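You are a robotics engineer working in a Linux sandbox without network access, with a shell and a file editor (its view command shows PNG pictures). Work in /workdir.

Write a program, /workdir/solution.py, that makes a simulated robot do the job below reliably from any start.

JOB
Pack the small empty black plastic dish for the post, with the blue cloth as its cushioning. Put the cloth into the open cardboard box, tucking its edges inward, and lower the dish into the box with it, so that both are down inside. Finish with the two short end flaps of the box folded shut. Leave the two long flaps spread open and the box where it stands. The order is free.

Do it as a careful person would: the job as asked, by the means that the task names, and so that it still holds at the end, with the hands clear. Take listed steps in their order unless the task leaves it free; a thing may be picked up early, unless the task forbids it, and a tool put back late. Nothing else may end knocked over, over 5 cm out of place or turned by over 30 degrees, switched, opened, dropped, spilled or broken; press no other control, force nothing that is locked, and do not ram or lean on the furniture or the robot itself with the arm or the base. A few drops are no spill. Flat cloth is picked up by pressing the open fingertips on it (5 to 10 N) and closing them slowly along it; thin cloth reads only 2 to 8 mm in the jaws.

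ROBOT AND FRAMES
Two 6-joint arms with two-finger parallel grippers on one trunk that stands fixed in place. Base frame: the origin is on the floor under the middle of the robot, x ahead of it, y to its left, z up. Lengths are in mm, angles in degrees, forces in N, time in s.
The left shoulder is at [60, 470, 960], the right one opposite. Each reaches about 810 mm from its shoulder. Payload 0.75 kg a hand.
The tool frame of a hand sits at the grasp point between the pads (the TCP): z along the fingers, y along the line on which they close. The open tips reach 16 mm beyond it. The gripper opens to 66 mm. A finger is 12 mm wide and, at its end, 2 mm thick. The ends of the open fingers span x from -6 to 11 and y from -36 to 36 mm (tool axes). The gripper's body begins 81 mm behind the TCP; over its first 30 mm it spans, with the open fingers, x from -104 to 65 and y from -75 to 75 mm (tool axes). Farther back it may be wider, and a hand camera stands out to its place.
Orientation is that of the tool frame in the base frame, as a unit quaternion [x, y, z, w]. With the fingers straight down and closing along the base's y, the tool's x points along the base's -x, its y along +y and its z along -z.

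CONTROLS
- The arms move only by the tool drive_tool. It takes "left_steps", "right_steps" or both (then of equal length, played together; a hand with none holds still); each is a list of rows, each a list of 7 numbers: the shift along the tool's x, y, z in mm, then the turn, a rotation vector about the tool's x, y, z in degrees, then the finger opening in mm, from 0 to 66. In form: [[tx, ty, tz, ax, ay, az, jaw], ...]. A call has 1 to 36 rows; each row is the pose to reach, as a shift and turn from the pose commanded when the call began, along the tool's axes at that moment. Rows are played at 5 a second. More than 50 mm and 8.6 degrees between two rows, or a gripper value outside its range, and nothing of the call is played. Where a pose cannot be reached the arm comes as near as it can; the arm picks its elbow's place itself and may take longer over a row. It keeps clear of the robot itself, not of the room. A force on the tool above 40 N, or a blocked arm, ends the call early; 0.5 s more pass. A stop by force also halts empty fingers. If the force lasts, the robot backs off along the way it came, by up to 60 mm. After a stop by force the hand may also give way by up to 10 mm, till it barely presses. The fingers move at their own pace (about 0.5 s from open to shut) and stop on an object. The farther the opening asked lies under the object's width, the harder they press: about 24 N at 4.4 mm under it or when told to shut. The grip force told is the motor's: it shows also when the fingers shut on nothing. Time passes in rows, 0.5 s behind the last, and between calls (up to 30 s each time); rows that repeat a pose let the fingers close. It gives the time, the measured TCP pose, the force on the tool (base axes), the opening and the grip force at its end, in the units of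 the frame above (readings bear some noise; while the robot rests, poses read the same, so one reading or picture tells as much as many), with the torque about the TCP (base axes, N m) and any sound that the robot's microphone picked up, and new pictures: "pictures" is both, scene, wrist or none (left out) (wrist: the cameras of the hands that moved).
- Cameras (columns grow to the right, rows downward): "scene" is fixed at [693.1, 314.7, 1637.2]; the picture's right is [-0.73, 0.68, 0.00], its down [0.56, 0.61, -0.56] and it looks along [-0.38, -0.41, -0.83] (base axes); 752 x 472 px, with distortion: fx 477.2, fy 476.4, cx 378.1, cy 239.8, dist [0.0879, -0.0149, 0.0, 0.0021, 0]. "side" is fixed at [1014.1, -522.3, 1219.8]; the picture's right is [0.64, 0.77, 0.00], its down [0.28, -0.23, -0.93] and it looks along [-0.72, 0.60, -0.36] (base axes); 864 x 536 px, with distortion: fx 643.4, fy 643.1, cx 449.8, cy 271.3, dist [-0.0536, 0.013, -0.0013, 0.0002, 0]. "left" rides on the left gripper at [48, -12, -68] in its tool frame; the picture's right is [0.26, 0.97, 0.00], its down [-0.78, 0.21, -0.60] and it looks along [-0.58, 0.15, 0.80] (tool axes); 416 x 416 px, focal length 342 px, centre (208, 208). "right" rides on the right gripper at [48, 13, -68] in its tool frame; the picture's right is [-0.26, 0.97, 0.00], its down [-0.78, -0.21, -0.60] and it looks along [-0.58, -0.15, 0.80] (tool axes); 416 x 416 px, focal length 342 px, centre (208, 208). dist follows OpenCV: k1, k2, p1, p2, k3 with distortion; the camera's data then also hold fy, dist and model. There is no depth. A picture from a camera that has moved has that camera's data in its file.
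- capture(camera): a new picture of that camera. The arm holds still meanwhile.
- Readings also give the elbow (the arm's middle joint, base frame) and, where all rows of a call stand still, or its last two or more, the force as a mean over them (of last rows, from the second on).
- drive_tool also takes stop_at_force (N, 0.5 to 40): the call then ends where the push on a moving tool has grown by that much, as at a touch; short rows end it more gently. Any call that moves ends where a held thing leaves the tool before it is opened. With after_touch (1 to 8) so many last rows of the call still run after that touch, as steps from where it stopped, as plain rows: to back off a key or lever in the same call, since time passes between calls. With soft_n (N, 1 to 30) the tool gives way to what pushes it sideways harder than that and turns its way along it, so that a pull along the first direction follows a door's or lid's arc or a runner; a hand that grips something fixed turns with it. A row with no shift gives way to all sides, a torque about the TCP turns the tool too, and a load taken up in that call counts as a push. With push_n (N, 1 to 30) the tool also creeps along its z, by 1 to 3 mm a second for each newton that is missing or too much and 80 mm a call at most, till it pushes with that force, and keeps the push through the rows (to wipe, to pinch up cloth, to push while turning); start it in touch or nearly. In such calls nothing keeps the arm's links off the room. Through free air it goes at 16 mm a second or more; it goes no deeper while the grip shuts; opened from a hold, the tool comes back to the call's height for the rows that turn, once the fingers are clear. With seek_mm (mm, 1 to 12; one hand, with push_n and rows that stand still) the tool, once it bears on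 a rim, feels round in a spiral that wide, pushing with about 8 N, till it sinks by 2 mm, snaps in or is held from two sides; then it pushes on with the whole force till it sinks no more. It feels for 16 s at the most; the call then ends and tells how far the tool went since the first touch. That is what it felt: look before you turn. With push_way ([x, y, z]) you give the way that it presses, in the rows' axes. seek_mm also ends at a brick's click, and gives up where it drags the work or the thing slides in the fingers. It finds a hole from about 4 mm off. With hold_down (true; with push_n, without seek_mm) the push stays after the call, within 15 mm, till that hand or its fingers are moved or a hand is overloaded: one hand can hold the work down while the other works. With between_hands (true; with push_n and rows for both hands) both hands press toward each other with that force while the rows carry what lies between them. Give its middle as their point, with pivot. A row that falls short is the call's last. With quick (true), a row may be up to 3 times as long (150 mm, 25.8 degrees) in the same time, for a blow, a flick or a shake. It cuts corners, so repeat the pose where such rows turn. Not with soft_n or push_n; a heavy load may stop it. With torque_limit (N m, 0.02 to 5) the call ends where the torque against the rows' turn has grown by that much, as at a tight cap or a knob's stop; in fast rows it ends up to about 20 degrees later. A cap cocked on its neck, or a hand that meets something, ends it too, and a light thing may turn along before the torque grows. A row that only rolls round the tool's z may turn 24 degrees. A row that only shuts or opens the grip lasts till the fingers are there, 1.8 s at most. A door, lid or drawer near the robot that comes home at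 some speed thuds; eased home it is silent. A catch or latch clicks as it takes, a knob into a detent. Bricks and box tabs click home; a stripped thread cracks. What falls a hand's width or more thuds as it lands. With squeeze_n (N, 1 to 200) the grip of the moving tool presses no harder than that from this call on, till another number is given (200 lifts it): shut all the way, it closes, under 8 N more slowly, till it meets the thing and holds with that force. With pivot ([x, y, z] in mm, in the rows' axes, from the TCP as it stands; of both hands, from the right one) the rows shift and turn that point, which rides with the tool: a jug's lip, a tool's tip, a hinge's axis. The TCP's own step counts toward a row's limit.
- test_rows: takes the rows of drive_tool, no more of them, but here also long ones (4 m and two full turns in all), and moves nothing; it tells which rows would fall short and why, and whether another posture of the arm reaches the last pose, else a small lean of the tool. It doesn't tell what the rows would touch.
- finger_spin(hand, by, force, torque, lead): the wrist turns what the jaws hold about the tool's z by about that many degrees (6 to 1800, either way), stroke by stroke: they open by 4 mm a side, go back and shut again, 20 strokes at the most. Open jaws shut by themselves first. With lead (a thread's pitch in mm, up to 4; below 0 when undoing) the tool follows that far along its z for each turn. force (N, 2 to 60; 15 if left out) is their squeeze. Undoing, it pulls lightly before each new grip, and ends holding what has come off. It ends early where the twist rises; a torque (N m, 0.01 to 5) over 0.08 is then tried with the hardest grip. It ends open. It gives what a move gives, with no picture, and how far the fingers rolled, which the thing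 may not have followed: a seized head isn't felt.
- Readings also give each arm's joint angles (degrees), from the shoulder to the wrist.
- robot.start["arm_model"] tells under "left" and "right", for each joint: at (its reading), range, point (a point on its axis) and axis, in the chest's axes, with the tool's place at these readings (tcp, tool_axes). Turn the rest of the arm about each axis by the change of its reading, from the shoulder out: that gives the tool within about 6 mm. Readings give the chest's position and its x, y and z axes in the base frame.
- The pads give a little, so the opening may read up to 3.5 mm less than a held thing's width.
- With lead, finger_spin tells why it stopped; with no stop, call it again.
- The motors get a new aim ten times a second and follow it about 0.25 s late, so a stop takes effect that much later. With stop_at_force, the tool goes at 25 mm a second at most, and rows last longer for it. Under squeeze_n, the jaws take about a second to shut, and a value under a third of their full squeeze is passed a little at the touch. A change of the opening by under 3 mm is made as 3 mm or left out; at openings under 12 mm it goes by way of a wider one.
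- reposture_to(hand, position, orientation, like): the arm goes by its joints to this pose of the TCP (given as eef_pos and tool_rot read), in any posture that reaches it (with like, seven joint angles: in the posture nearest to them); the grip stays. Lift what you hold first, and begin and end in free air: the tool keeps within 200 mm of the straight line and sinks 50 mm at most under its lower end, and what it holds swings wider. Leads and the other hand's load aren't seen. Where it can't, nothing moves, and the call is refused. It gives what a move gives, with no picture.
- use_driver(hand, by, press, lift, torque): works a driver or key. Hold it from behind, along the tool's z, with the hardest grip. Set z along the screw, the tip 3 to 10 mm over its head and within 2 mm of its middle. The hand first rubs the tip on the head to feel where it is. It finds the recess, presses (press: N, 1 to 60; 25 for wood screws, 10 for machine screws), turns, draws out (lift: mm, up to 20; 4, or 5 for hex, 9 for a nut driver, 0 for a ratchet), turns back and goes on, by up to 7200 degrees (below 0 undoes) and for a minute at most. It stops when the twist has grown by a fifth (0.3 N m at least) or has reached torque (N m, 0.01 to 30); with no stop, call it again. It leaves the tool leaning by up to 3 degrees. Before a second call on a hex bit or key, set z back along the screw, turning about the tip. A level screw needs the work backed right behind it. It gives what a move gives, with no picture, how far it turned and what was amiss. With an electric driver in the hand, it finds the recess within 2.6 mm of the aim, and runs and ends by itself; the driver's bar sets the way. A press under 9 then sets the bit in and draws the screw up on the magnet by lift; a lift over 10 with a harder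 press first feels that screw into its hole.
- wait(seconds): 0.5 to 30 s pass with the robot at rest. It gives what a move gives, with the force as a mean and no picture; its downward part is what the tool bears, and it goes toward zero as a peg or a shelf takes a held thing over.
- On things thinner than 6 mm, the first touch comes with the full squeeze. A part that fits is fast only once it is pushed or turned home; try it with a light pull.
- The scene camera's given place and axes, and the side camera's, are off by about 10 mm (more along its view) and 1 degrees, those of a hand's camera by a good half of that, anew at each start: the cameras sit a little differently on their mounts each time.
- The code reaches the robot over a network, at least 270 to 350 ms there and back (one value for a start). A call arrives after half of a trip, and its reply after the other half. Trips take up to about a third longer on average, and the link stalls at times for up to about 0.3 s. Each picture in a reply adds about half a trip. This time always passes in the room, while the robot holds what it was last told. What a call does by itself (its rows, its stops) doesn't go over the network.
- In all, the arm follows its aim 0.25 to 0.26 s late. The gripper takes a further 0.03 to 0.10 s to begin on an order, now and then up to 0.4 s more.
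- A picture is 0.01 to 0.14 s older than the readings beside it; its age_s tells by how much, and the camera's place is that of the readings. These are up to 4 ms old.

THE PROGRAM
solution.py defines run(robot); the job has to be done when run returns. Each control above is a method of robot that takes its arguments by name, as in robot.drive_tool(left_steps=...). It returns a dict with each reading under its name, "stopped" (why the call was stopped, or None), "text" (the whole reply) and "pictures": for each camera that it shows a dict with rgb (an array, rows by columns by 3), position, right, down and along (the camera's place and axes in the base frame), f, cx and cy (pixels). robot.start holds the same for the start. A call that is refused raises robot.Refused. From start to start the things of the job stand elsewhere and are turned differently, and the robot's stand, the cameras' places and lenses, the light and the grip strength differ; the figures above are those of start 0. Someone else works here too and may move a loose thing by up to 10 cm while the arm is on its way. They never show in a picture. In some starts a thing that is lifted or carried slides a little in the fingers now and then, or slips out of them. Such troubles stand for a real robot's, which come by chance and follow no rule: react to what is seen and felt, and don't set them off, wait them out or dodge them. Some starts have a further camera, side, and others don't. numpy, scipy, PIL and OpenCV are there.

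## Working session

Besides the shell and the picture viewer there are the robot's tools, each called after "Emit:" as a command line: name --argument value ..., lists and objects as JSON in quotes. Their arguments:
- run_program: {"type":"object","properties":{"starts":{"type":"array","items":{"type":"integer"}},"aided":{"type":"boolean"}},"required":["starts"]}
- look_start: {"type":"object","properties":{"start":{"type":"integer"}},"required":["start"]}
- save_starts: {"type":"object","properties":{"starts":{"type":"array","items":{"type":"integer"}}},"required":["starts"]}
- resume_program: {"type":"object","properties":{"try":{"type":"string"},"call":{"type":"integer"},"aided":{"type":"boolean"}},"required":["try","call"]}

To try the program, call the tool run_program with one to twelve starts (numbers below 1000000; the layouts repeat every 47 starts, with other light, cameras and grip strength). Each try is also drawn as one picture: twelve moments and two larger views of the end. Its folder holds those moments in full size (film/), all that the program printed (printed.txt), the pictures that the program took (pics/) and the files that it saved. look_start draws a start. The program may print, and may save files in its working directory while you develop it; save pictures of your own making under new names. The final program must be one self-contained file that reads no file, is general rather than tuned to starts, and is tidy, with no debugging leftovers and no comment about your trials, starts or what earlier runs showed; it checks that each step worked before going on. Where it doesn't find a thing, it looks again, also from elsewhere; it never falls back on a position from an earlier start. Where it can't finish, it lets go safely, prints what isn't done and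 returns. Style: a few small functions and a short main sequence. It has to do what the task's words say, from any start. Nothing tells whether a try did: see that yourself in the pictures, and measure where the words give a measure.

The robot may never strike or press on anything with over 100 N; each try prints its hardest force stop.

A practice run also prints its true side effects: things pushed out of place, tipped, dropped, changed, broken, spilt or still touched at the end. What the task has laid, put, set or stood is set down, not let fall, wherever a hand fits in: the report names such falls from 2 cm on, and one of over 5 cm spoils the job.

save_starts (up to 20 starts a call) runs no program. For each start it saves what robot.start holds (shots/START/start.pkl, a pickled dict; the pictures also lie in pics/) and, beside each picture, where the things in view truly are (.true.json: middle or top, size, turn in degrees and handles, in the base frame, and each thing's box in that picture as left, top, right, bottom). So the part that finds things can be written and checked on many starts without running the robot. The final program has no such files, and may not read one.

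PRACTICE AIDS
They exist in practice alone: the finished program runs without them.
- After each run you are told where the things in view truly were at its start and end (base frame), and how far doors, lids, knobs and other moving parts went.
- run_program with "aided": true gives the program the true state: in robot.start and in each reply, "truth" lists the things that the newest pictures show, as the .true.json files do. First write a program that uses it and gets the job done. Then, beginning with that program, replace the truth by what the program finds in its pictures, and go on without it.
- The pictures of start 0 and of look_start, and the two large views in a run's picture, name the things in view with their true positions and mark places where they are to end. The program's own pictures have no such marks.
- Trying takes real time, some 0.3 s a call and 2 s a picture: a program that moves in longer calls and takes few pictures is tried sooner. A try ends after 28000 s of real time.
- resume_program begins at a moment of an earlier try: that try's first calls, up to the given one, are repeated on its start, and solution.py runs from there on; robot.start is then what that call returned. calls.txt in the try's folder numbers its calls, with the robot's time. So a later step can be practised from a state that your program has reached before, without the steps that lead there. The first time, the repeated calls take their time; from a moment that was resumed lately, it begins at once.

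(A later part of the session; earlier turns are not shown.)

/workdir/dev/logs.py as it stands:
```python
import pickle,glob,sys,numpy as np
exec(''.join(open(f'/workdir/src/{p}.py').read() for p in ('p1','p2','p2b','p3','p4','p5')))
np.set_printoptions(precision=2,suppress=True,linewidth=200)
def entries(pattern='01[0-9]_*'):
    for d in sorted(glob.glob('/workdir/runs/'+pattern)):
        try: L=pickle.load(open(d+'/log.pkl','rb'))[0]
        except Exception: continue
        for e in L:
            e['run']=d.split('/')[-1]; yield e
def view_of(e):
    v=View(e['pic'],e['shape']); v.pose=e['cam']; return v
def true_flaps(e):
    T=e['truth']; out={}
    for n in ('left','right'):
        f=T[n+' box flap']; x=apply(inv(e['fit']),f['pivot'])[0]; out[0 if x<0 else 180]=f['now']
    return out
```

Emit:
run_program --starts '[51,73,62,75,65,53,60,78,84,87,81,68]' --aided true

```text
start 51: the program ran to its end; ended at 203 s after 85 calls; force stops 0; side effects: none; picture: runs/021_start51/film.png
truly, at the start (base frame, mm): wiping cloth middle [573.0, -250.0, 764.0], its own corners [[558.0, -59.0, 764.0], [388.0, -256.0, 765.0], [585.0, -430.0, 764.0], [755.0, -234.0, 765.0]], 100% lying open; box top [386.0, -85.0, 767.0], turned -161.0 degrees; small plastic tub middle [542.0, 96.0, 780.0], turned -29.0 degrees; left box flap middle [495.0, -46.0, 870.0], turned to -30.0 degrees (shut 90.0, open -12.0); right box flap middle [277.0, -123.0, 870.0], turned to -30.0 degrees (shut 90.0, open -12.0); front box flap middle [359.0, -7.0, 854.0], turned to -80.0 degrees (shut 90.0, open -12.0); rear box flap middle [413.0, -162.0, 854.0], turned to -80.0 degrees (shut 90.0, open -12.0); open cardboard box middle [386.0, -85.0, 804.0], turned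 -161.0 degrees
truly, at the end (base frame, mm): wiping cloth middle [412.0, -71.0, 785.0], its own corners [[326.0, -108.0, 770.0], [484.0, -41.0, 770.0], [460.0, -3.0, 770.0], [331.0, -92.0, 770.0]], 25% lying open; small plastic tub middle [383.0, -70.0, 816.0], turned 106.0 degrees; left box flap middle [472.0, -54.0, 848.0], turned to 90.0 degrees (shut 90.0, open -12.0); right box flap middle [332.0, -100.0, 848.0], turned to 90.0 degrees (shut 90.0, open -12.0); rear box flap middle [428.0, -155.0, 854.0], turned to -80.0 degrees (shut 90.0, open -12.0)
truly, parts that move: left box flap turns from 90 (shut) to -12 (open) degrees: -30 at the start, -30.1 to 90 on the way, 90 at the end; right box flap turns from 90 (shut) to -12 (open) degrees: -30 at the start, -30.1 to 90 on the way, 90 at the end; front box flap turns from 90 (shut) to -12 (open) degrees: -80 at the start, -80 to -80 on the way, -80 at the end; rear box flap turns from 90 (shut) to -12 (open) degrees: -80 at the start, -80 to -80 on the way, -80 at the end

start 73: the program ran to its end; ended at 200 s after 85 calls; force stops 0; side effects: none; picture: runs/021_start73/film.png
truly, at the start (base frame, mm): wiping cloth middle [608.0, -214.0, 764.0], its own corners [[593.0, -24.0, 764.0], [424.0, -221.0, 765.0], [620.0, -395.0, 764.0], [790.0, -198.0, 765.0]], 100% lying open; box top [374.0, -111.0, 767.0], turned -150.0 degrees; small plastic tub middle [561.0, 58.0, 780.0], turned -39.0 degrees; left box flap middle [474.0, -53.0, 870.0], turned to -30.0 degrees (shut 90.0, open -12.0); right box flap middle [274.0, -169.0, 870.0], turned to -30.0 degrees (shut 90.0, open -12.0); front box flap middle [333.0, -40.0, 854.0], turned to -80.0 degrees (shut 90.0, open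 -12.0); rear box flap middle [415.0, -182.0, 854.0], turned to -80.0 degrees (shut 90.0, open -12.0); open cardboard box middle [374.0, -111.0, 804.0], turned -150.0 degrees
truly, at the end (base frame, mm): wiping cloth middle [377.0, -99.0, 782.0], its own corners [[332.0, -191.0, 774.0], [432.0, -93.0, 770.0], [456.0, -53.0, 772.0], [325.0, -75.0, 770.0]], 30% lying open; small plastic tub middle [368.0, -88.0, 813.0], turned -57.0 degrees; left box flap middle [437.0, -61.0, 848.0], turned to 90.0 degrees (shut 90.0, open -12.0); right box flap middle [314.0, -143.0, 848.0], turned to 90.0 degrees (shut 90.0, open -12.0); rear box flap middle [420.0, -170.0, 854.0], turned to -80.0 degrees (shut 90.0, open -12.0); open cardboard box middle [375.0, -102.0, 804.0], turned -146.0 degrees; front box flap middle [330.0, -34.0, 854.0], turned to -80.0 degrees (shut 90.0, open -12.0)
truly, parts that move: left box flap turns from 90 (shut) to -12 (open) degrees: -30 at the start, -43.8 to 90 on the way, 90 at the end; right box flap turns from 90 (shut) to -12 (open) degrees: -30 at the start, -30.1 to 90 on the way, 90 at the end; front box flap turns from 90 (shut) to -12 (open) degrees: -80 at the start, -80 to -79.8 on the way, -80 at the end; rear box flap turns from 90 (shut) to -12 (open) degrees: -80 at the start, -80 to -80 on the way, -80 at the end

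start 62: the program ran to its end; ended at 212 s after 86 calls; force stops 0; side effects: none; picture: runs/021_start62/film.png
truly, at the start (base frame, mm): wiping cloth middle [644.0, -250.0, 764.0], its own corners [[629.0, -59.0, 764.0], [459.0, -256.0, 765.0], [656.0, -430.0, 764.0], [826.0, -234.0, 765.0]], 100% lying open; box top [429.0, -88.0, 767.0], turned -123.0 degrees; small plastic tub middle [610.0, 83.0, 780.0], turned -178.0 degrees; left box flap middle [492.0, 9.0, 870.0], turned to -30.0 degrees (shut 90.0, open -12.0); right box flap middle [365.0, -184.0, 870.0], turned to -30.0 degrees (shut 90.0, open -12.0); front box flap middle [360.0, -43.0, 854.0], turned to -80.0 degrees (shut 90.0, open -12.0); open cardboard box middle [429.0, -88.0, 804.0], turned -123.0 degrees; rear box flap middle [497.0, -133.0, 854.0], turned to -80.0 degrees (shut 90.0, open -12.0)
truly, at the end (base frame, mm): wiping cloth middle [430.0, -80.0, 786.0], its own corners [[404.0, -128.0, 769.0], [490.0, -76.0, 770.0], [479.0, -12.0, 770.0], [353.0, -110.0, 771.0]], 24% lying open; box top [430.0, -90.0, 767.0], turned -124.0 degrees; small plastic tub middle [421.0, -109.0, 815.0], turned 158.0 degrees; left box flap middle [471.0, -28.0, 849.0], turned to 88.4 degrees (shut 90.0, open -12.0); right box flap middle [389.0, -151.0, 848.0], turned to 90.0 degrees (shut 90.0, open -12.0); rear box flap middle [498.0, -135.0, 854.0], turned to -80.0 degrees (shut 90.0, open -12.0); front box flap middle [362.0, -44.0, 854.0], turned to -80.0 degrees (shut 90.0, open -12.0)
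truly, parts that move: left box flap turns from 90 (shut) to -12 (open) degrees: -30 at the start, -30.6 to 88.4 on the way, 88.4 at the end; right box flap turns from 90 (shut) to -12 (open) degrees: -30 at the start, -30.1 to 90 on the way, 90 at the end; front box flap turns from 90 (shut) to -12 (open) degrees: -80 at the start, -80 to -80 on the way, -80 at the end; rear box flap turns from 90 (shut) to -12 (open) degrees: -80 at the start, -80 to -80 on the way, -80 at the end

start 75: the program ran to its end; ended at 274 s after 113 calls; force stops 0; side effects: none; picture: runs/021_start75/film.png
truly, at the start (base frame, mm): wiping cloth middle [573.0, -250.0, 764.0], its own corners [[558.0, -59.0, 764.0], [388.0, -256.0, 765.0], [585.0, -430.0, 764.0], [755.0, -234.0, 765.0]], 100% lying open; box top [331.0, -153.0, 767.0], turned 61.0 degrees; small plastic tub middle [508.0, 43.0, 780.0], turned 47.0 degrees; left box flap middle [275.0, -254.0, 870.0], turned to -30.0 degrees (shut 90.0, open -12.0); right box flap middle [387.0, -52.0, 870.0], turned to -30.0 degrees (shut 90.0, open -12.0); rear box flap middle [259.0, -113.0, 854.0], turned to -80.0 degrees (shut 90.0, open -12.0); front box flap middle [402.0, -193.0, 854.0], turned to -80.0 degrees (shut 90.0, open -12.0); open cardboard box middle [331.0, -153.0, 804.0], turned 61.0 degrees
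truly, at the end (base frame, mm): wiping cloth middle [331.0, -185.0, 787.0], its own corners [[320.0, -218.0, 769.0], [342.0, -98.0, 770.0], [307.0, -132.0, 831.0], [367.0, -220.0, 769.0]], 21% lying open; box top [346.0, -167.0, 767.0], turned 46.0 degrees; small plastic tub middle [329.0, -200.0, 829.0], turned -42.0 degrees; left box flap middle [295.0, -220.0, 850.0], turned to 87.6 degrees (shut 90.0, open -12.0); right box flap middle [397.0, -113.0, 848.0], turned to 90.0 degrees (shut 90.0, open -12.0); front box flap middle [405.0, -223.0, 854.0], turned to -80.0 degrees (shut 90.0, open -12.0); rear box flap middle [287.0, -110.0, 854.0], turned to -80.0 degrees (shut 90.0, open -12.0); open cardboard box middle [346.0, -167.0, 804.0], turned 46.0 degrees
truly, parts that move: left box flap turns from 90 (shut) to -12 (open) degrees: -30 at the start, -30.1 to 90 on the way, 87.6 at the end; right box flap turns from 90 (shut) to -12 (open) degrees: -30 at the start, -48.6 to 90 on the way, 90 at the end; rear box flap turns from 90 (shut) to -12 (open) degrees: -80 at the start, -80 to -80 on the way, -80 at the end; front box flap turns from 90 (shut) to -12 (open) degrees: -80 at the start, -80 to -80 on the way, -80 at the end

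start 65: the program ran to its end; ended at 240 s after 100 calls; force stops 0; side effects: none; picture: runs/021_start65/film.png
truly, at the start (base frame, mm): wiping cloth middle [573.0, -179.0, 764.0], its own corners [[558.0, 12.0, 764.0], [388.0, -186.0, 765.0], [585.0, -360.0, 764.0], [755.0, -163.0, 765.0]], 100% lying open; box top [342.0, -87.0, 767.0], turned -131.0 degrees; small plastic tub middle [478.0, 54.0, 780.0], turned 74.0 degrees; left box flap middle [418.0, 0.0, 870.0], turned to -30.0 degrees (shut 90.0, open -12.0); right box flap middle [265.0, -174.0, 870.0], turned to -30.0 degrees (shut 90.0, open -12.0); front box flap middle [280.0, -33.0, 854.0], turned to -80.0 degrees (shut 90.0, open -12.0); rear box flap middle [403.0, -141.0, 854.0], turned to -80.0 degrees (shut 90.0, open -12.0); open cardboard box middle [342.0, -87.0, 804.0], turned -131.0 degrees
truly, at the end (base frame, mm): wiping cloth middle [327.0, -77.0, 787.0], its own corners [[380.0, 1.0, 770.0], [364.0, -23.0, 769.0], [286.0, -95.0, 770.0], [317.0, -156.0, 770.0]], 26% lying open; box top [336.0, -83.0, 767.0], turned -132.0 degrees; small plastic tub middle [354.0, -77.0, 824.0], turned 132.0 degrees; left box flap middle [386.0, -28.0, 850.0], turned to 86.1 degrees (shut 90.0, open -12.0); right box flap middle [286.0, -138.0, 849.0], turned to 89.0 degrees (shut 90.0, open -12.0); rear box flap middle [397.0, -138.0, 854.0], turned to -80.0 degrees (shut 90.0, open -12.0)
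truly, parts that move: left box flap turns from 90 (shut) to -12 (open) degrees: -30 at the start, -30.1 to 86.1 on the way, 86.1 at the end; right box flap turns from 90 (shut) to -12 (open) degrees: -30 at the start, -30.1 to 90 on the way, 89 at the end; front box flap turns from 90 (shut) to -12 (open) degrees: -80 at the start, -80 to -80 on the way, -80 at the end; rear box flap turns from 90 (shut) to -12 (open) degrees: -80 at the start, -80 to -80 on the way, -80 at the end

start 53: the program ran to its end; ended at 220 s after 85 calls; force stops 0; side effects: none; picture: runs/021_start53/film.png
truly, at the start (base frame, mm): wiping cloth middle [608.0, -214.0, 764.0], its own corners [[593.0, -24.0, 764.0], [424.0, -221.0, 765.0], [620.0, -395.0, 764.0], [790.0, -198.0, 765.0]], 100% lying open; box top [418.0, -53.0, 767.0], turned -159.0 degrees; small plastic tub middle [624.0, 67.0, 780.0], turned 83.0 degrees; left box flap middle [526.0, -12.0, 870.0], turned to -30.0 degrees (shut 90.0, open -12.0); right box flap middle [310.0, -95.0, 870.0], turned to -30.0 degrees (shut 90.0, open -12.0); front box flap middle [389.0, 23.0, 854.0], turned to -80.0 degrees (shut 90.0, open -12.0); rear box flap middle [447.0, -129.0, 854.0], turned to -80.0 degrees (shut 90.0, open -12.0); open cardboard box middle [418.0, -53.0, 804.0], turned -159.0 degrees
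truly, at the end (base frame, mm): wiping cloth middle [402.0, -51.0, 782.0], its own corners [[353.0, -20.0, 770.0], [469.0, -10.0, 775.0], [481.0, -15.0, 772.0], [318.0, -89.0, 774.0]], 29% lying open; small plastic tub middle [422.0, -58.0, 811.0], turned 107.0 degrees; left box flap middle [479.0, -27.0, 848.0], turned to 90.0 degrees (shut 90.0, open -12.0); right box flap middle [341.0, -81.0, 848.0], turned to 90.0 degrees (shut 90.0, open -12.0); rear box flap middle [439.0, -130.0, 854.0], turned to -80.0 degrees (shut 90.0, open -12.0)
truly, parts that move: left box flap turns from 90 (shut) to -12 (open) degrees: -30 at the start, -30.2 to 90 on the way, 90 at the end; right box flap turns from 90 (shut) to -12 (open) degrees: -30 at the start, -30.1 to 90 on the way, 90 at the end; front box flap turns from 90 (shut) to -12 (open) degrees: -80 at the start, -80 to -80 on the way, -80 at the end; rear box flap turns from 90 (shut) to -12 (open) degrees: -80 at the start, -80 to -80 on the way, -80 at the end

start 60: the program ran to its end; ended at 193 s after 85 calls; force stops 0; side effects: none; picture: runs/021_start60/film.png
truly, at the start (base frame, mm): wiping cloth middle [608.0, -214.0, 764.0], its own corners [[593.0, -24.0, 764.0], [424.0, -221.0, 765.0], [620.0, -395.0, 764.0], [790.0, -198.0, 765.0]], 100% lying open; box top [419.0, -31.0, 767.0], turned -152.0 degrees; small plastic tub middle [595.0, 116.0, 780.0], turned 133.0 degrees; left box flap middle [521.0, 23.0, 870.0], turned to -30.0 degrees (shut 90.0, open -12.0); right box flap middle [316.0, -85.0, 870.0], turned to -30.0 degrees (shut 90.0, open -12.0); rear box flap middle [457.0, -103.0, 854.0], turned to -80.0 degrees (shut 90.0, open -12.0); front box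 flap middle [380.0, 41.0, 854.0], turned to -80.0 degrees (shut 90.0, open -12.0); open cardboard box middle [419.0, -31.0, 804.0], turned -152.0 degrees
truly, at the end (base frame, mm): wiping cloth middle [401.0, -43.0, 784.0], its own corners [[443.0, -7.0, 770.0], [328.0, -75.0, 770.0], [315.0, -53.0, 778.0], [462.0, -71.0, 770.0]], 29% lying open; box top [414.0, -37.0, 767.0], turned -153.0 degrees; small plastic tub middle [387.0, -40.0, 816.0], turned 114.0 degrees; left box flap middle [481.0, -3.0, 852.0], turned to 83.5 degrees (shut 90.0, open -12.0); right box flap middle [349.0, -70.0, 849.0], turned to 90.0 degrees (shut 90.0, open -12.0); rear box flap middle [452.0, -110.0, 854.0], turned to -80.0 degrees (shut 90.0, open -12.0)
truly, parts that move: left box flap turns from 90 (shut) to -12 (open) degrees: -30 at the start, -30.6 to 83.5 on the way, 83.5 at the end; right box flap turns from 90 (shut) to -12 (open) degrees: -30 at the start, -30.1 to 90 on the way, 90 at the end; rear box flap turns from 90 (shut) to -12 (open) degrees: -80 at the start, -80 to -80 on the way, -80 at the end; front box flap turns from 90 (shut) to -12 (open) degrees: -80 at the start, -80 to -80 on the way, -80 at the end

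start 78: the program ran to its end; ended at 215 s after 87 calls; force stops 0; side effects: none; picture: runs/021_start78/film.png
truly, at the start (base frame, mm): wiping cloth middle [608.0, -214.0, 764.0], its own corners [[593.0, -24.0, 764.0], [424.0, -221.0, 765.0], [620.0, -395.0, 764.0], [790.0, -198.0, 765.0]], 100% lying open; box top [424.0, -49.0, 767.0], turned -118.0 degrees; small plastic tub middle [577.0, 57.0, 780.0], turned -143.0 degrees; left box flap middle [478.0, 54.0, 870.0], turned to -30.0 degrees (shut 90.0, open -12.0); right box flap middle [369.0, -151.0, 870.0], turned to -30.0 degrees (shut 90.0, open -12.0); front box flap middle [351.0, -10.0, 854.0], turned to -80.0 degrees (shut 90.0, open -12.0); rear box flap middle [496.0, -87.0, 854.0], turned to -80.0 degrees (shut 90.0, open -12.0); open cardboard box middle [424.0, -49.0, 804.0], turned -118.0 degrees
truly, at the end (base frame, mm): wiping cloth middle [422.0, -63.0, 783.0], its own corners [[388.0, -18.0, 770.0], [370.0, -135.0, 770.0], [378.0, -138.0, 778.0], [503.0, -22.0, 770.0]], 30% lying open; small plastic tub middle [441.0, -43.0, 810.0], turned -29.0 degrees; left box flap middle [460.0, 10.0, 848.0], turned to 90.0 degrees (shut 90.0, open -12.0); right box flap middle [396.0, -123.0, 848.0], turned to 90.0 degrees (shut 90.0, open -12.0)
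truly, parts that move: left box flap turns from 90 (shut) to -12 (open) degrees: -30 at the start, -30.6 to 90 on the way, 90 at the end; right box flap turns from 90 (shut) to -12 (open) degrees: -30 at the start, -30.1 to 90 on the way, 90 at the end; front box flap turns from 90 (shut) to -12 (open) degrees: -80 at the start, -80 to -80 on the way, -80 at the end; rear box flap turns from 90 (shut) to -12 (open) degrees: -80 at the start, -80 to -80 on the way, -80 at the end

start 84: the program ran to its end; ended at 197 s after 85 calls; force stops 0; side effects: none; picture: runs/021_start84/film.png
truly, at the start (base frame, mm): wiping cloth middle [644.0, -179.0, 764.0], its own corners [[629.0, 12.0, 764.0], [459.0, -186.0, 765.0], [656.0, -360.0, 764.0], [826.0, -163.0, 765.0]], 100% lying open; box top [451.0, -13.0, 767.0], turned 72.0 degrees; small plastic tub middle [581.0, 141.0, 780.0], turned -51.0 degrees; left box flap middle [415.0, -123.0, 870.0], turned to -30.0 degrees (shut 90.0, open -12.0); right box flap middle [487.0, 97.0, 870.0], turned to -30.0 degrees (shut 90.0, open -12.0); rear box flap middle [373.0, 13.0, 854.0], turned to -80.0 degrees (shut 90.0, open -12.0); front box flap middle [529.0, -38.0, 854.0], turned to -80.0 degrees (shut 90.0, open -12.0); open cardboard box middle [451.0, -13.0, 804.0], turned 72.0 degrees
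truly, at the end (base frame, mm): wiping cloth middle [442.0, -30.0, 784.0], its own corners [[414.0, 48.0, 771.0], [369.0, -96.0, 770.0], [394.0, -108.0, 785.0], [520.0, 33.0, 770.0]], 29% lying open; box top [442.0, -22.0, 767.0], turned 68.0 degrees; small plastic tub middle [434.0, -21.0, 811.0], turned -26.0 degrees; left box flap middle [414.0, -90.0, 848.0], turned to 90.0 degrees (shut 90.0, open -12.0); right box flap middle [470.0, 47.0, 848.0], turned to 90.0 degrees (shut 90.0, open -12.0)
truly, parts that move: left box flap turns from 90 (shut) to -12 (open) degrees: -30 at the start, -30.2 to 90 on the way, 90 at the end; right box flap turns from 90 (shut) to -12 (open) degrees: -30 at the start, -30.1 to 90 on the way, 90 at the end; rear box flap turns from 90 (shut) to -12 (open) degrees: -80 at the start, -80 to -80 on the way, -80 at the end; front box flap turns from 90 (shut) to -12 (open) degrees: -80 at the start, -80 to -80 on the way, -80 at the end

start 87: the program ran to its end; ended at 210 s after 85 calls; force stops 0; side effects: none; picture: runs/021_start87/film.png
truly, at the start (base frame, mm): wiping cloth middle [573.0, -250.0, 764.0], its own corners [[558.0, -59.0, 764.0], [388.0, -256.0, 765.0], [585.0, -430.0, 764.0], [755.0, -234.0, 765.0]], 100% lying open; small plastic tub middle [523.0, 83.0, 780.0], turned -166.0 degrees; left box flap middle [230.0, -151.0, 870.0], turned to -30.0 degrees (shut 90.0, open -12.0); right box flap middle [450.0, -80.0, 870.0], turned to -30.0 degrees (shut 90.0, open -12.0); rear box flap middle [315.0, -37.0, 854.0], turned to -80.0 degrees (shut 90.0, open -12.0); front box flap middle [365.0, -193.0, 854.0], turned to -80.0 degrees (shut 90.0, open -12.0); open cardboard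 box middle [340.0, -115.0, 804.0], turned 18.0 degrees
truly, at the end (base frame, mm): wiping cloth middle [337.0, -123.0, 789.0], its own corners [[252.0, -153.0, 773.0], [389.0, -100.0, 771.0], [404.0, -99.0, 772.0], [326.0, -117.0, 770.0]], 29% lying open; small plastic tub middle [523.0, 83.0, 780.0], turned -166.0 degrees; left box flap middle [230.0, -151.0, 870.0], turned to -30.0 degrees (shut 90.0, open -12.0); right box flap middle [451.0, -82.0, 870.0], turned to -30.0 degrees (shut 90.0, open -12.0); front box flap middle [365.0, -194.0, 854.0], turned to -80.0 degrees (shut 90.0, open -12.0); open cardboard box middle [341.0, -116.0, 804.0], turned 17.0 degrees; rear box flap middle [316.0, -38.0, 854.0], turned to -80.0 degrees (shut 90.0, open -12.0)
truly, parts that move: left box flap turns from 90 (shut) to -12 (open) degrees: -30 at the start, -30 to -30 on the way, -30 at the end; right box flap turns from 90 (shut) to -12 (open) degrees: -30 at the start, -30 to -30 on the way, -30 at the end; rear box flap turns from 90 (shut) to -12 (open) degrees: -80 at the start, -80 to -80 on the way, -80 at the end; front box flap turns from 90 (shut) to -12 (open) degrees: -80 at the start, -80 to -80 on the way, -80 at the end

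start 81: the program ran to its end; ended at 211 s after 85 calls; force stops 0; side effects: none; picture: runs/021_start81/film.png
truly, at the start (base frame, mm): wiping cloth middle [573.0, -179.0, 764.0], its own corners [[558.0, 12.0, 764.0], [388.0, -186.0, 765.0], [585.0, -360.0, 764.0], [755.0, -163.0, 765.0]], 100% lying open; box top [331.0, -64.0, 767.0], turned 25.0 degrees; small plastic tub middle [620.0, 76.0, 780.0], turned -33.0 degrees; left box flap middle [226.0, -113.0, 870.0], turned to -30.0 degrees (shut 90.0, open -12.0); right box flap middle [436.0, -14.0, 870.0], turned to -30.0 degrees (shut 90.0, open -12.0); front box flap middle [366.0, -138.0, 854.0], turned to -80.0 degrees (shut 90.0, open -12.0); rear box flap middle [296.0, 10.0, 854.0], turned to -80.0 degrees (shut 90.0, open -12.0); open cardboard box middle [331.0, -64.0, 804.0], turned 25.0 degrees
truly, at the end (base frame, mm): wiping cloth middle [318.0, -76.0, 782.0], its own corners [[306.0, -121.0, 770.0], [370.0, -43.0, 769.0], [414.0, -37.0, 770.0], [244.0, -49.0, 770.0]], 29% lying open; small plastic tub middle [335.0, -57.0, 813.0], turned -66.0 degrees; left box flap middle [254.0, -102.0, 848.0], turned to 90.0 degrees (shut 90.0, open -12.0); right box flap middle [389.0, -43.0, 848.0], turned to 90.0 degrees (shut 90.0, open -12.0); front box flap middle [355.0, -147.0, 854.0], turned to -80.0 degrees (shut 90.0, open -12.0)
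truly, parts that move: left box flap turns from 90 (shut) to -12 (open) degrees: -30 at the start, -30.1 to 90 on the way, 90 at the end; right box flap turns from 90 (shut) to -12 (open) degrees: -30 at the start, -30.4 to 90 on the way, 90 at the end; front box flap turns from 90 (shut) to -12 (open) degrees: -80 at the start, -80 to -80 on the way, -80 at the end; rear box flap turns from 90 (shut) to -12 (open) degrees: -80 at the start, -80 to -80 on the way, -80 at the end

start 68: the program ran to its end; ended at 192 s after 83 calls; force stops 0; side effects: none; picture: runs/021_start68/film.png
truly, at the start (base frame, mm): wiping cloth middle [573.0, -250.0, 764.0], its own corners [[558.0, -59.0, 764.0], [388.0, -256.0, 765.0], [585.0, -430.0, 764.0], [755.0, -234.0, 765.0]], 100% lying open; small plastic tub middle [524.0, 35.0, 780.0], turned 84.0 degrees; left box flap middle [301.0, -248.0, 870.0], turned to -30.0 degrees (shut 90.0, open -12.0); right box flap middle [361.0, -24.0, 870.0], turned to -30.0 degrees (shut 90.0, open -12.0); rear box flap middle [252.0, -115.0, 854.0], turned to -80.0 degrees (shut 90.0, open -12.0); front box flap middle [410.0, -157.0, 854.0], turned to -80.0 degrees (shut 90.0, open -12.0); open cardboard box middle [331.0, -136.0, 804.0], turned 75.0 degrees
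truly, at the end (base frame, mm): wiping cloth middle [333.0, -134.0, 784.0], its own corners [[356.0, -209.0, 770.0], [330.0, -62.0, 774.0], [324.0, -48.0, 772.0], [261.0, -193.0, 770.0]], 29% lying open; small plastic tub middle [313.0, -153.0, 815.0], turned 166.0 degrees; left box flap middle [310.0, -213.0, 848.0], turned to 90.0 degrees (shut 90.0, open -12.0); right box flap middle [348.0, -70.0, 848.0], turned to 90.0 degrees (shut 90.0, open -12.0); front box flap middle [408.0, -163.0, 854.0], turned to -80.0 degrees (shut 90.0, open -12.0); rear box flap middle [250.0, -121.0, 854.0], turned to -80.0 degrees (shut 90.0, open -12.0); open cardboard box middle [329.0, -142.0, 804.0], turned 75.0 degrees
truly, parts that move: left box flap turns from 90 (shut) to -12 (open) degrees: -30 at the start, -30.1 to 90 on the way, 90 at the end; right box flap turns from 90 (shut) to -12 (open) degrees: -30 at the start, -30.1 to 90 on the way, 90 at the end; rear box flap turns from 90 (shut) to -12 (open) degrees: -80 at the start, -80 to -80 on the way, -80 at the end; front box flap turns from 90 (shut) to -12 (open) degrees: -80 at the start, -80 to -80 on the way, -80 at the end
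```

```bash
cd /workdir; python3 dev/tl.py runs/021_* | cut -c1-150; grep -v '^$' runs/021_start87/printed.txt | grep -v TRUE | sed -n 18,60p | cut -c1-130
```

```text
021_start51 start 51
    #20r:release b(0,0,0) f-30/-30 c836
    #41l:release b(0,0,0) f-30/-30 d(9,-12) top855 t14 c820
    #43l:release b(-1,4,0) f-30/-30 d(12,-12) top856 t15 c820
    #51r:settle b(-1,4,0) f-30/-30 d(12,-12) top855 t15 c819
    #53r:settle b(-1,4,0) f-30/-30 d(6,-13) top833 t12 c817
    #55r:settle b(-1,4,0) f-30/-30 d(9,-13) top851 t15 c818
    #69r:travel b(13,12,0) f-30/90 d(12,-13) top852 t15 c817
    #83r:travel b(16,8,-1) f90/90 d(16,-12) top852 t16 c818
021_start53 start 53
    #20r:release b(0,0,0) f-30/-30 c826
    #22r:release b(0,0,0) f-30/-30 c818
    #41l:release b(0,0,0) f-30/-30 d(-12,-1) top841 t6 c807
    #43l:release b(0,0,0) f-30/-30 d(-12,-2) top841 t6 c808
    #53r:settle b(0,0,0) f-30/-30 d(-18,-4) top825 t6 c805
    #55r:settle b(0,0,0) f-30/-30 d(-15,-3) top839 t9 c806
    #69r:travel b(-6,-1,1) f-30/90 d(-9,7) top840 t9 c806
    #83r:travel b(-8,-1,0) f90/90 d(-10,8) top840 t9 c807
021_start60 start None
    #19r:release b(-2,-1,0) f-30/-30 c849
    #21r:release b(-2,-1,0) f-30/-30 c853
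    #40l:release b(-2,-1,0) f-30/-30 d(31,-5) top852 t12 c810
    #52r:settle b(-2,-1,0) f-30/-30 d(29,-7) top831 t8 c806
    #54r:settle b(-2,-1,0) f-30/-30 d(28,-8) top848 t12 c809
    #69l:travel b(-14,-9,1) f-31/90 d(26,-10) top847 t10 c810
    #83l:travel b(-5,-6,-1) f84/90 d(25,-10) top847 t10 c810
021_start62 start None
    #20r:release b(0,0,0) f-30/-30 c843
    #41l:release b(0,0,0) f-30/-30 d(16,3) top845 t7 c836
    #43l:release b(-1,1,0) f-30/-30 d(18,1) top848 t12 c835
    #54r:settle b(0,1,0) f-30/-30 d(14,1) top831 t9 c833
    #56r:settle b(0,1,0) f-30/-30 d(16,1) top848 t13 c834
    #70r:travel b(-1,0,0) f-31/90 d(20,4) top849 t14 c833
    #84r:travel b(1,-2,-1) f88/90 d(21,3) top849 t14 c833
021_start65 start None
    #19r:release b(0,0,-1) f-30/-30 c841
    #21r:release b(0,0,0) f-30/-30 c835
    !!Trouble: the dish is no longer under the hand 
    #55l:release b(0,0,-1) f-30/-30 d(-8,5) top856 t12 c818
    #57l:release b(0,0,-1) f-30/-30 d(-10,5) top855 t11 c818
    #67r:settle b(0,0,-1) f-30/-30 d(-15,3) top831 t6 c814
    #69r:settle b(0,0,-1) f-30/-30 d(-14,5) top850 t7 c818
    #83r:travel b(3,5,1) f-30/90 d(-13,6) top851 t8 c818
    #98l:travel b(-6,4,-1) f86/89 d(-16,9) top852 t9 c819
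021_start68 start None
    #20r:release b(0,0,0) f-30/-30 c840
    #22r:release b(0,0,0) f-30/-30 c841
    #40r:release b(0,0,0) f-30/-30 d(-16,12) top842 t5 c821
    #51r:settle b(0,0,0) f-30/-30 d(-13,10) top824 t4 c823
    #53r:settle b(0,0,0) f-30/-30 d(-14,12) top838 t4 c818
    #67r:travel b(-3,-9,0) f-30/90 d(-13,13) top838 t4 c819
    #81r:travel b(-2,-6,0) f90/90 d(-15,13) top838 t4 c820
021_start73 start None
    #20r:release b(0,0,0) f-30/-30 c828
    #22r:release b(0,0,0) f-30/-30 c827
    #41l:release b(-1,3,1) f-40/-30 d(-5,-14) top837 t2 c817
    #43l:release b(-1,3,1) f-44/-30 d(-3,-16) top840 t5 c818
    #51r:settle b(-1,3,1) f-44/-30 d(-3,-16) top839 t5 c818
    #53r:settle b(-1,4,1) f-44/-30 d(-6,-16) top824 t3 c810
    #55r:settle b(-1,4,1) f-44/-30 d(-5,-16) top837 t4 c817
    #69r:travel b(2,9,2) f-44/90 d(-4,-15) top838 t5 c817
    #83r:travel b(1,9,4) f90/90 d(-2,-16) top838 t5 c818
021_start75 start None
    !!Trouble: the cloth is not in the fingers 
    #18r:travel b(0,0,0) f-30/-30 c851
    !!Trouble: the dish is no longer under the hand 
    #29r:release b(-10,-15,-1) f-30/-47 c851
    #31r:release b(-11,-16,-1) f-30/-48 c851
    #48r:release b(-6,-16,-3) f-30/-48 d(-32,-11) top858 t8 c832
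    #59r:settle b(-6,-16,-3) f-30/-48 d(-35,-14) top841 t10 c832
    #61r:settle b(-6,-16,-3) f-30/-48 d(-35,-12) top853 t5 c832
    #75r:travel b(0,-18,-9) f90/-49 d(-38,-12) top854 t6 c832
    #89r:travel b(15,-13,-15) f88/48 d(-36,-11) top858 t8 c831
    !!Trouble: a short flap is not shut 
    #100r:travel b(15,-13,-15) f88/81 d(-36,-11) top858 t8 c831
    !!Trouble: a short flap is not shut 
    #111r:travel b(15,-14,-15) f88/90 d(-36,-11) top858 t8 c831
021_start78 start None
    #19r:release b(0,0,0) f-30/-30 c845
    #41l:release b(0,0,0) f-30/-30 d(-12,3) top842 t11 c832
    #54r:settle b(0,0,0) f-30/-30 d(-17,4) top825 t9 c828
    #56r:settle b(0,0,0) f-30/-30 d(-14,4) top837 t12 c829
    #70r:travel b(0,-1,0) f-31/90 d(-15,5) top839 t12 c829
    #85l:travel b(4,-7,2) f90/90 d(-17,6) top839 t12 c829
021_start81 start None
    #20r:release b(0,0,0) f-30/-30 c836
    #41l:release b(0,0,0) f-30/-30 d(11,-1) top852 t15 c811
    #53r:settle b(0,0,0) f-30/-30 d(13,-1) top822 t4 c801
    #55r:settle b(0,0,0) f-30/-30 d(15,4) top843 t13 c807
    #69r:travel b(-4,-4,0) f90/-30 d(16,8) top846 t17 c805
    #83r:travel b(-9,-8,-1) f90/90 d(18,8) top845 t16 c805
021_start84 start None
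    #19r:release b(0,0,0) f-30/-30 c856
    #40l:release b(0,0,0) f-30/-30 d(-9,5) top853 t17 c830
    #52r:settle b(0,0,0) f-30/-30 d(-6,3) top828 t8 c823
    #54r:settle b(0,0,0) f-30/-30 d(-9,5) top845 t13 c823
    #69l:travel b(-5,1,-3) f-30/90 d(-7,6) top845 t13 c826
    #83l:travel b(-9,-9,-4) f90/90 d(-2,8) top845 t12 c825
021_start87 start None
    #20r:release b(1,-1,-1) f-30/-30 c832
    !!Trouble: the dish is no longer under the hand 
    !!Trouble: the dish is no longer under the hand 
    !!Trouble: the dish is no longer under the hand 
    !!Trouble: the dish is no longer under the hand 
    !!Not done: lowering the dish into the box, folding the short flaps shut 
#13 r grip<lay_cloth t=34/99 at=[ 483. -341.  779.] err=[0. 0. 0.] F=[-1. -0. 11.] jaw=3.5/32.5 
#14 r move<lay_cloth t=35/110 at=[ 480. -342.  860.] err=[-1.2  0.2 -6.2] F=[-2. -2. -9.] jaw=3.1/32.0 
#15 r cross<travel t=43/162 at=[ 345. -129. 1149.] err=[ 29.5 -42.3  19.9] F=[ -9. -11. -10.] jaw=3.1/31.9 
#16 r cross<travel t=46/174 at=[ 345. -129. 1149.] err=[ 0.1  1.5 -4.6] F=[14. 19. 13.] jaw=3.1/31.8 
#17 r move<lay_cloth t=49/201 at=[ 345. -129. 1069.] err=[ 1.2  0.8 -1.4] F=[ -9. -15. -11.] jaw=3.1/32.4 
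#18 r move<lay_cloth t=51/211 at=[ 270. -149. 1033.] err=[ 0.6 -0.1 -0.9] F=[ 8. 14.  5.] jaw=3.1/31.8 
#19 r move<lay_cloth t=55/242 at=[ 418. -111.  833.] err=[-0.4  0.1 -1.4] F=[3. 4. 5.] jaw=3.1/32.0 
#20 r grip<release t=56/252 at=[ 418. -111.  833.] err=[-0.2  0.6 -2.6] F=[4. 5. 6.] jaw=44.1/0.1 
#22 r move<release t=60/266 at=[ 410. -113.  932.] err=[0.9 3.2 0.9] F=[-2. -2. -9.] jaw=44.1/0.1 
#24 r cross<travel t=65/273 at=[ 265. -189. 1073.] err=[ 1.4  0.5 -1.2] F=[ 8. 12.  4.] jaw=65.9/0.2 
   match 025_right 9x4 score=0.82 at=[ 346.1 -130.5] yaw=14
   fit 025_right at=[ 345.8 -129.5] yaw=14.1 error=[0.3 4.5 2.8] share=0.93
   overhang None
   share 0.61
#26 r cross<travel t=69/277 at=[ 266. -189. 1072.] err=[-1.3 -1.3 -0.9] F=[ 1. -0. -4.] jaw=65.9/0.0 
   match 027_right 9x4 score=0.83 at=[ 344.2 -130.5] yaw=14
   fit 027_right at=[ 345.5 -129.8] yaw=14.0 error=[0.2 4.5 3. ] share=0.90
   share 0.04
   match 028_scene 1x40 score=0.85 at=[515.9  78. ] yaw=103
   plan left {'pinch': '[481.  70. 794.] 7', 'seated': '[336. -93. 816.] 13'}
#29 r cross<travel t=75/287 at=[ 280. -410. 1090.] err=[-0.5  2.2  1.2] F=[10.  6.  8.] jaw=65.9/0.0 
#30 l cross<travel t=79/290 at=[ 267.  -18. 1052.] err=[-3.3  0.9  5.5] F=[ -9.  22. -10.] jaw=65.9/0.1 
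   match 031_left 9x4 score=0.77 at=[ 323.4 -126.5] yaw=20
   fit 031_left at=[ 335.1 -120.7] yaw=18.4 error=[ 2.1  2.1 -3.2] share=0.98
#32 l cross<travel t=83/296 at=[454. 107. 960.] err=[ 4.3 -3.7 -2.8] F=[-21.  18.  -6.] jaw=65.9/0.1 
   match 033_left 1x40 score=0.82 at=[525.  75.] yaw=106
   fit 033_left at=[527.4  73.9] yaw=105.8 error=[ 3.3  2.  -3.3] share=0.97
   plan left {'pinch': '[512. 129. 794.] 16', 'seated': '[ 287. -131.  830.] 18'}
#34 l cross<travel t=92/307 at=[522. 142. 843.] err=[-3.1  1.5 -6. ] F=[-20.  11.   1.] jaw=65.9/0.2 
   match 035_left 1x40 score=0.50 at=[522.   75.5] yaw=106
Trouble: the dish is no longer under the hand
#36 l grip<release t=94/309 at=[522. 142. 843.] err=[-3.5  1.4 -7.5] F=[-23.  12.   0.] jaw=65.9/0.0 
#38 l move<release t=97/313 at=[529. 151. 942.] err=[-0.   1.8  0.3] F=[ 26. -14.   1.] jaw=65.9/0.1 
#40 l cross<travel t=102/320 at=[ 280.  410. 1087.] err=[-0.5  1.3  0.5] F=[11. -3.  4.] jaw=65.9/0.0 
#41 r cross<travel t=105/322 at=[ 257. -183. 1073.] err=[ 1.9 -0.   0.8] F=[ -7. -13. -10.] jaw=65.9/0.1 
   match 042_right 9x4 score=0.82 at=[ 345.9 -129.7] yaw=14
   fit 042_right at=[ 344.6 -129.4] yaw=13.9 error=[-0.   4.6  3.2] share=0.88
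   share 0.04
   match 043_scene 1x40 score=0.85 at=[515.9  78. ] yaw=103
   plan left {'pinch': '[481.  70. 794.] 7', 'seated': '[335. -91. 814.] 15'}
#44 r cross<travel t=112/334 at=[ 280. -410. 1090.] err=[3.3 0.4 0.4] F=[10.  5.  6.] jaw=65.9/0.1 
#45 l cross<travel t=116/337 at=[ 266.  -17. 1049.] err=[ 1.9 -0.4  1.4] F=[-10.  22. -10.] jaw=65.9/0.1 
   match 046_left 9x4 score=0.78 at=[ 335.9 -123. ] yaw=20
```

```bash
cd /workdir; grep -v '^$' runs/021_start75/printed.txt | grep -v TRUE | sed -n 10,62p | cut -c1-125; grep -h -B1 -A1 'match.*1x40' runs/021_*/printed.txt | grep -A1 'cross<travel' | grep match | awk '{print $4}' | sort | uniq -c | tr '\n' ' '; ls runs/021_start87/pics | head -40 | tr '\n' ' '; cat dev/beds.py
```

```text
   match 007_right 9x4 score=0.81 at=[ 338.9 -162.1] yaw=60
   fit 007_right at=[ 336.4 -165.6] yaw=60.3 error=[-6.9  1.7  5.4] share=0.90
#8 r cross<travel t=16/22 at=[ 390. -288. 1109.] err=[3.6 2.3 1.5] F=[-14.  -8. -12.] jaw=65.9/0.0 
   plan right {'pinch': '[ 489. -360.  780.] 1', 'laid': '[ 374. -100.  833.] 0'}
#10 r cross<travel t=23/30 at=[ 489. -360.  857.] err=[-5.9 -2.5  0.3] F=[5. 1. 6.] jaw=65.9/0.0 
#11 r move<lay_cloth t=24/32 at=[ 489. -360.  795.] err=[-0.2 -2.  -1.5] F=[5. 1. 6.] jaw=65.9/0.1 
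   TEXT ["right joints allow a turn about the tool's z of: [20.0, -320.0]"]
#12 r press<lay_cloth t=42/124 at=[ 489. -360.  795.] err=[  3.9  -0.5 -17. ] F=[-8. -2. 12.] jaw=1.1/33.5 
#13 r grip<lay_cloth t=43/131 at=[ 493. -361.  778.] err=[0.1 0.  0. ] F=[-8. -3. 13.] jaw=1.1/33.0 
#14 r move<lay_cloth t=45/141 at=[ 489. -360.  867.] err=[-1.   0.9 -8. ] F=[-3. -2. -8.] jaw=0.9/32.7 
#15 r cross<travel t=53/183 at=[ 336. -166. 1157.] err=[ 65.5 -77.1  21.3] F=[-17. -12. -19.] jaw=0.6/32.9 
#16 r cross<travel t=58/209 at=[ 336. -166. 1157.] err=[ 2.   3.4 -7.2] F=[16. 18. 15.] jaw=0.4/33.1 
Trouble: the cloth is not in the fingers
#17 r cross<travel t=60/219 at=[ 280. -410. 1097.] err=[-0.1 -0.3 -0.7] F=[ 9.  5. 10.] jaw=65.7/0.0 
#18 r cross<travel t=62/222 at=[ 254. -222. 1080.] err=[ 0.1 -0.9  3.5] F=[ -7. -11.  -8.] jaw=65.7/0.1 
   match 019_right 9x4 score=0.85 at=[ 336.  -165.6] yaw=60
   fit 019_right at=[ 335.4 -165.7] yaw=60.2 error=[-5.6  1.7  5.7] share=0.92
   overhang None
   share 0.48
#20 r cross<travel t=66/226 at=[ 253. -222. 1078.] err=[-0.  -0.2 -1. ] F=[7. 9. 9.] jaw=65.7/0.0 
   match 021_right 9x4 score=0.85 at=[ 335.9 -165. ] yaw=60
   fit 021_right at=[ 335.4 -164.4] yaw=60.3 error=[-6.3  1.8  5.7] share=0.90
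   share 0.03
   match 022_scene 1x40 score=0.80 at=[504.  39.] yaw=137
   plan right {'pinch': '[480.  13. 794.] 16', 'seated': '[ 356. -176.  826.] 5'}
#23 r cross<travel t=72/235 at=[ 253. -221. 1079.] err=[-0.5  2.2  0.5] F=[ -6. -11.  -9.] jaw=65.7/0.1 
   match 024_right 9x4 score=0.85 at=[ 335.9 -165. ] yaw=60
   fit 024_right at=[ 336.2 -166.4] yaw=60.5 error=[-6.2  1.2  5.6] share=0.94
#25 r cross<travel t=76/241 at=[429. -20. 957.] err=[ 1.7 -0.3 -3.8] F=[-12. -17.  -3.] jaw=65.7/0.1 
   match 026_right 1x40 score=0.84 at=[501.  36.] yaw=134
   fit 026_right at=[507.   38.3] yaw=138.7 error=[-4.7  1.3  5.5] share=0.63
   plan right {'pinch': '[484.  12. 794.] 17', 'seated': '[ 316. -155.  826.] 4'}
#27 r cross<travel t=83/252 at=[476.  -2. 851.] err=[-2.7 -2.1  1.4] F=[7. 6. 6.] jaw=65.5/0.1 
   match 028_right 1x40 score=0.70 at=[491.9  -5.5] yaw=139
Trouble: the dish is no longer under the hand
#29 r grip<release t=85/257 at=[476.  -2. 851.] err=[-3.2 -2.6 -1.5] F=[3. 5. 5.] jaw=65.5/0.2 
#31 r move<release t=88/264 at=[470. -13. 950.] err=[1.6 0.6 1.7] F=[-2. -4. -9.] jaw=65.7/0.1 
#33 r cross<travel t=96/272 at=[ 280. -410. 1095.] err=[ 1.1 -1.1 -4.2] F=[10.  4.  6.] jaw=65.7/0.1 
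#34 r cross<travel t=98/275 at=[ 254. -223. 1077.] err=[-0.1  0.4  2.3] F=[ -7. -11.  -8.] jaw=65.7/0.0 
   match 035_right 9x4 score=0.81 at=[ 324.5 -182.5] yaw=60
   fit 035_right at=[ 324.5 -181.1] yaw=59.9 error=[-6.2  1.7  5.6] share=0.93
   share 0.03
   match 036_scene 1x40 score=0.78 at=[483. -21.] yaw=140
   plan right {'pinch': '[439.  16. 794.] 13', 'seated': '[ 350. -139.  829.] 7'}
#37 r cross<travel t=104/284 at=[ 242. -237. 1079.] err=[ 1.  0. -2.] F=[ 8. 11.  6.] jaw=65.7/0.1 
   match 038_right 9x4 score=0.84 at=[ 323.9 -182.5] yaw=60
   fit 038_right at=[ 324.7 -181.6] yaw=60.0 error=[-6.1  1.6  5.7] share=0.89
#39 r cross<travel t=108/290 at=[420. -61. 966.] err=[-0.8 -2.1  0.8] F=[-18. -22.  -8.] jaw=65.7/0.1 
   match 040_right 1x40 score=0.87 at=[483. -21.] yaw=137
   fit 040_right at=[484.4 -23.7] yaw=139.2 error=[-5.5  1.6  5.6] share=0.84
   plan right {'pinch': '[441.  14. 794.] 13', 'seated': '[ 351. -139.  829.] 7'}
#41 r cross<travel t=113/298 at=[428.  12. 853.] err=[-0.2 -2.  -2.6] F=[3. 5. 6.] jaw=65.7/0.0 
   match 042_right 1x40 score=0.76 at=[483.  -9.] yaw=139
      1 score=0.44       3 score=0.50       1 score=0.51       2 score=0.65       1 score=0.66       1 score=0.68       2 score=0.69       2 score=0.70       2 score=0.71       1 score=0.72       1 score=0.73       2 score=0.75       1 score=0.76       1 score=0.77       1 score=0.78       1 score=0.80       3 score=0.81       1 score=0.82       4 score=0.83       1 score=0.84       1 score=0.85       1 score=0.87 000_left.json 000_left.png 000_right.json 000_right.png 000_scene.json 000_scene.png 000_side.json 000_side.png 001_scene.json 001_scene.png 005_right.json 005_right.png 006_scene.json 006_scene.png 008_right.json 008_right.png 011_right.json 011_right.png 028_side.json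 028_side.png 030_side.json 030_side.png 033_right.json 033_right.png 035_right.json 035_right.png 036_scene.json 036_scene.png 040_left.json 040_left.png 042_left.json 042_left.png 045_left.json 045_left.png 047_side.json 047_side.png 050_side.json 050_side.png 054_right.json 054_right.png from logs import *
import itertools
# rectified top views of the box: after the cloth, after the dish
rows=[]
def top(e):
    v=view_of(e); g=np.stack(np.broadcast_arrays(np.arange(-135,135,1.)[None,:],np.arange(85,-85,-1.)[:,None],45.),-1)
    P=v.project(apply(e['fit'],g)).astype(np.float32)
    return cv2.remap(e['pic']['rgb'][...,::-1].copy(),P,None,cv2.INTER_LINEAR)
for run,es in itertools.groupby(entries(sys.argv[1]),lambda e:e['run']):
    a=b=None
    for e in es:
        if not(e.get('box') and 'fit' in e): continue
        T=e['truth']; c=norm(np.subtract(T['wiping cloth']['centre'],T['open cardboard box']['centre'])[:2])<80; d=norm(np.subtract(T['small plastic tub']['centre'],T['open cardboard box']['centre'])[:2])<80
        if c and not d: a=e
        if d and b is None: b=e
    ims=[top(e) if e else np.zeros((170,270,3),np.uint8) for e in (a,b)]
    t=b['truth']['small plastic tub'] if b else None
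    im=np.hstack(ims); cv2.putText(im,run[9:]+(f" top{t['foot_top_z'][1]:.0f} t{t['tilt']}" if t else ''),(4,16),0,.55,(0,0,255),2); rows.append(im)
while len(rows)%3: rows.append(rows[0]*0)
cv2.imwrite('/workdir/dev/beds.png',np.vstack([np.hstack(rows[i:i+3]) for i in range(0,len(rows),3)]))
```

```bash
cd /workdir; for d in runs/021_*; do grep -v TRUE $d/printed.txt | grep -A2 'cross<travel' | grep -B1 -A1 'match.*1x40' | grep -v 'fit\|--' | grep -A1 'match.*_\(left\|right\)' | grep -B1 'move<lower\|Trouble' | grep match | sed "s|^|$d|"; done; grep -n capture runs/021_start87/calls.txt | sed -n 5,14p; ls runs/021_start87/pics/*left.png runs/021_start65/pics/*left.png; cd dev; python3 beds.py '021_*'
```

```text
runs/021_start51   match 035_left 1x40 score=0.72 at=[540.5  96. ] yaw=63
runs/021_start53   match 035_left 1x40 score=0.69 at=[624.   50.4] yaw=172
runs/021_start60   match 034_left 1x40 score=0.71 at=[576.1 129.5] yaw=41
runs/021_start62   match 035_left 1x40 score=0.68 at=[605.9  81. ] yaw=-90
runs/021_start65   match 034_left 1x40 score=0.44 at=[522.6  39.6] yaw=161
runs/021_start65   match 049_left 1x40 score=0.65 at=[565.   32.1] yaw=161
runs/021_start68   match 034_right 1x40 score=0.65 at=[530.5  33. ] yaw=-10
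runs/021_start73   match 035_left 1x40 score=0.66 at=[578.4  48. ] yaw=-123
runs/021_start75   match 028_right 1x40 score=0.70 at=[491.9  -5.5] yaw=139
runs/021_start75   match 042_right 1x40 score=0.76 at=[483.  -9.] yaw=139
runs/021_start78   match 034_left 1x40 score=0.70 at=[579.  57.] yaw=130
runs/021_start81   match 035_left 1x40 score=0.69 at=[608.5  71.5] yaw=54
runs/021_start84   match 034_left 1x40 score=0.71 at=[588. 138.] yaw=38
runs/021_start87   match 035_left 1x40 score=0.50 at=[522.   75.5] yaw=106
runs/021_start87   match 050_left 1x40 score=0.50 at=[522.1  75.1] yaw=106
runs/021_start87   match 065_left 1x40 score=0.51 at=[522.1  78. ] yaw=106
runs/021_start87   match 080_left 1x40 score=0.50 at=[522.1  78. ] yaw=106
9:9 16.8 s capture
21:21 56.8 s capture
23:23 59.8 s capture
25:25 65.7 s capture
27:27 68.9 s capture
28:28 70.7 s capture
31:31 79.2 s capture
33:33 83.7 s capture
35:35 91.9 s capture
37:37 93.8 s capture
runs/021_start65/pics/000_left.png
runs/021_start65/pics/039_left.png
runs/021_start65/pics/042_left.png
runs/021_start65/pics/045_left.png
runs/021_start65/pics/059_left.png
runs/021_start65/pics/061_left.png
runs/021_start65/pics/064_left.png
runs/021_start65/pics/111_left.png
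runs/021_start65/pics/125_left.png
runs/021_start87/pics/000_left.png
runs/021_start87/pics/040_left.png
runs/021_start87/pics/042_left.png
runs/021_start87/pics/045_left.png
runs/021_start87/pics/059_left.png
runs/021_start87/pics/061_left.png
runs/021_start87/pics/064_left.png
runs/021_start87/pics/077_left.png
runs/021_start87/pics/079_left.png
runs/021_start87/pics/082_left.png
runs/021_start87/pics/094_left.png
runs/021_start87/pics/097_left.png
runs/021_start87/pics/099_left.png
```

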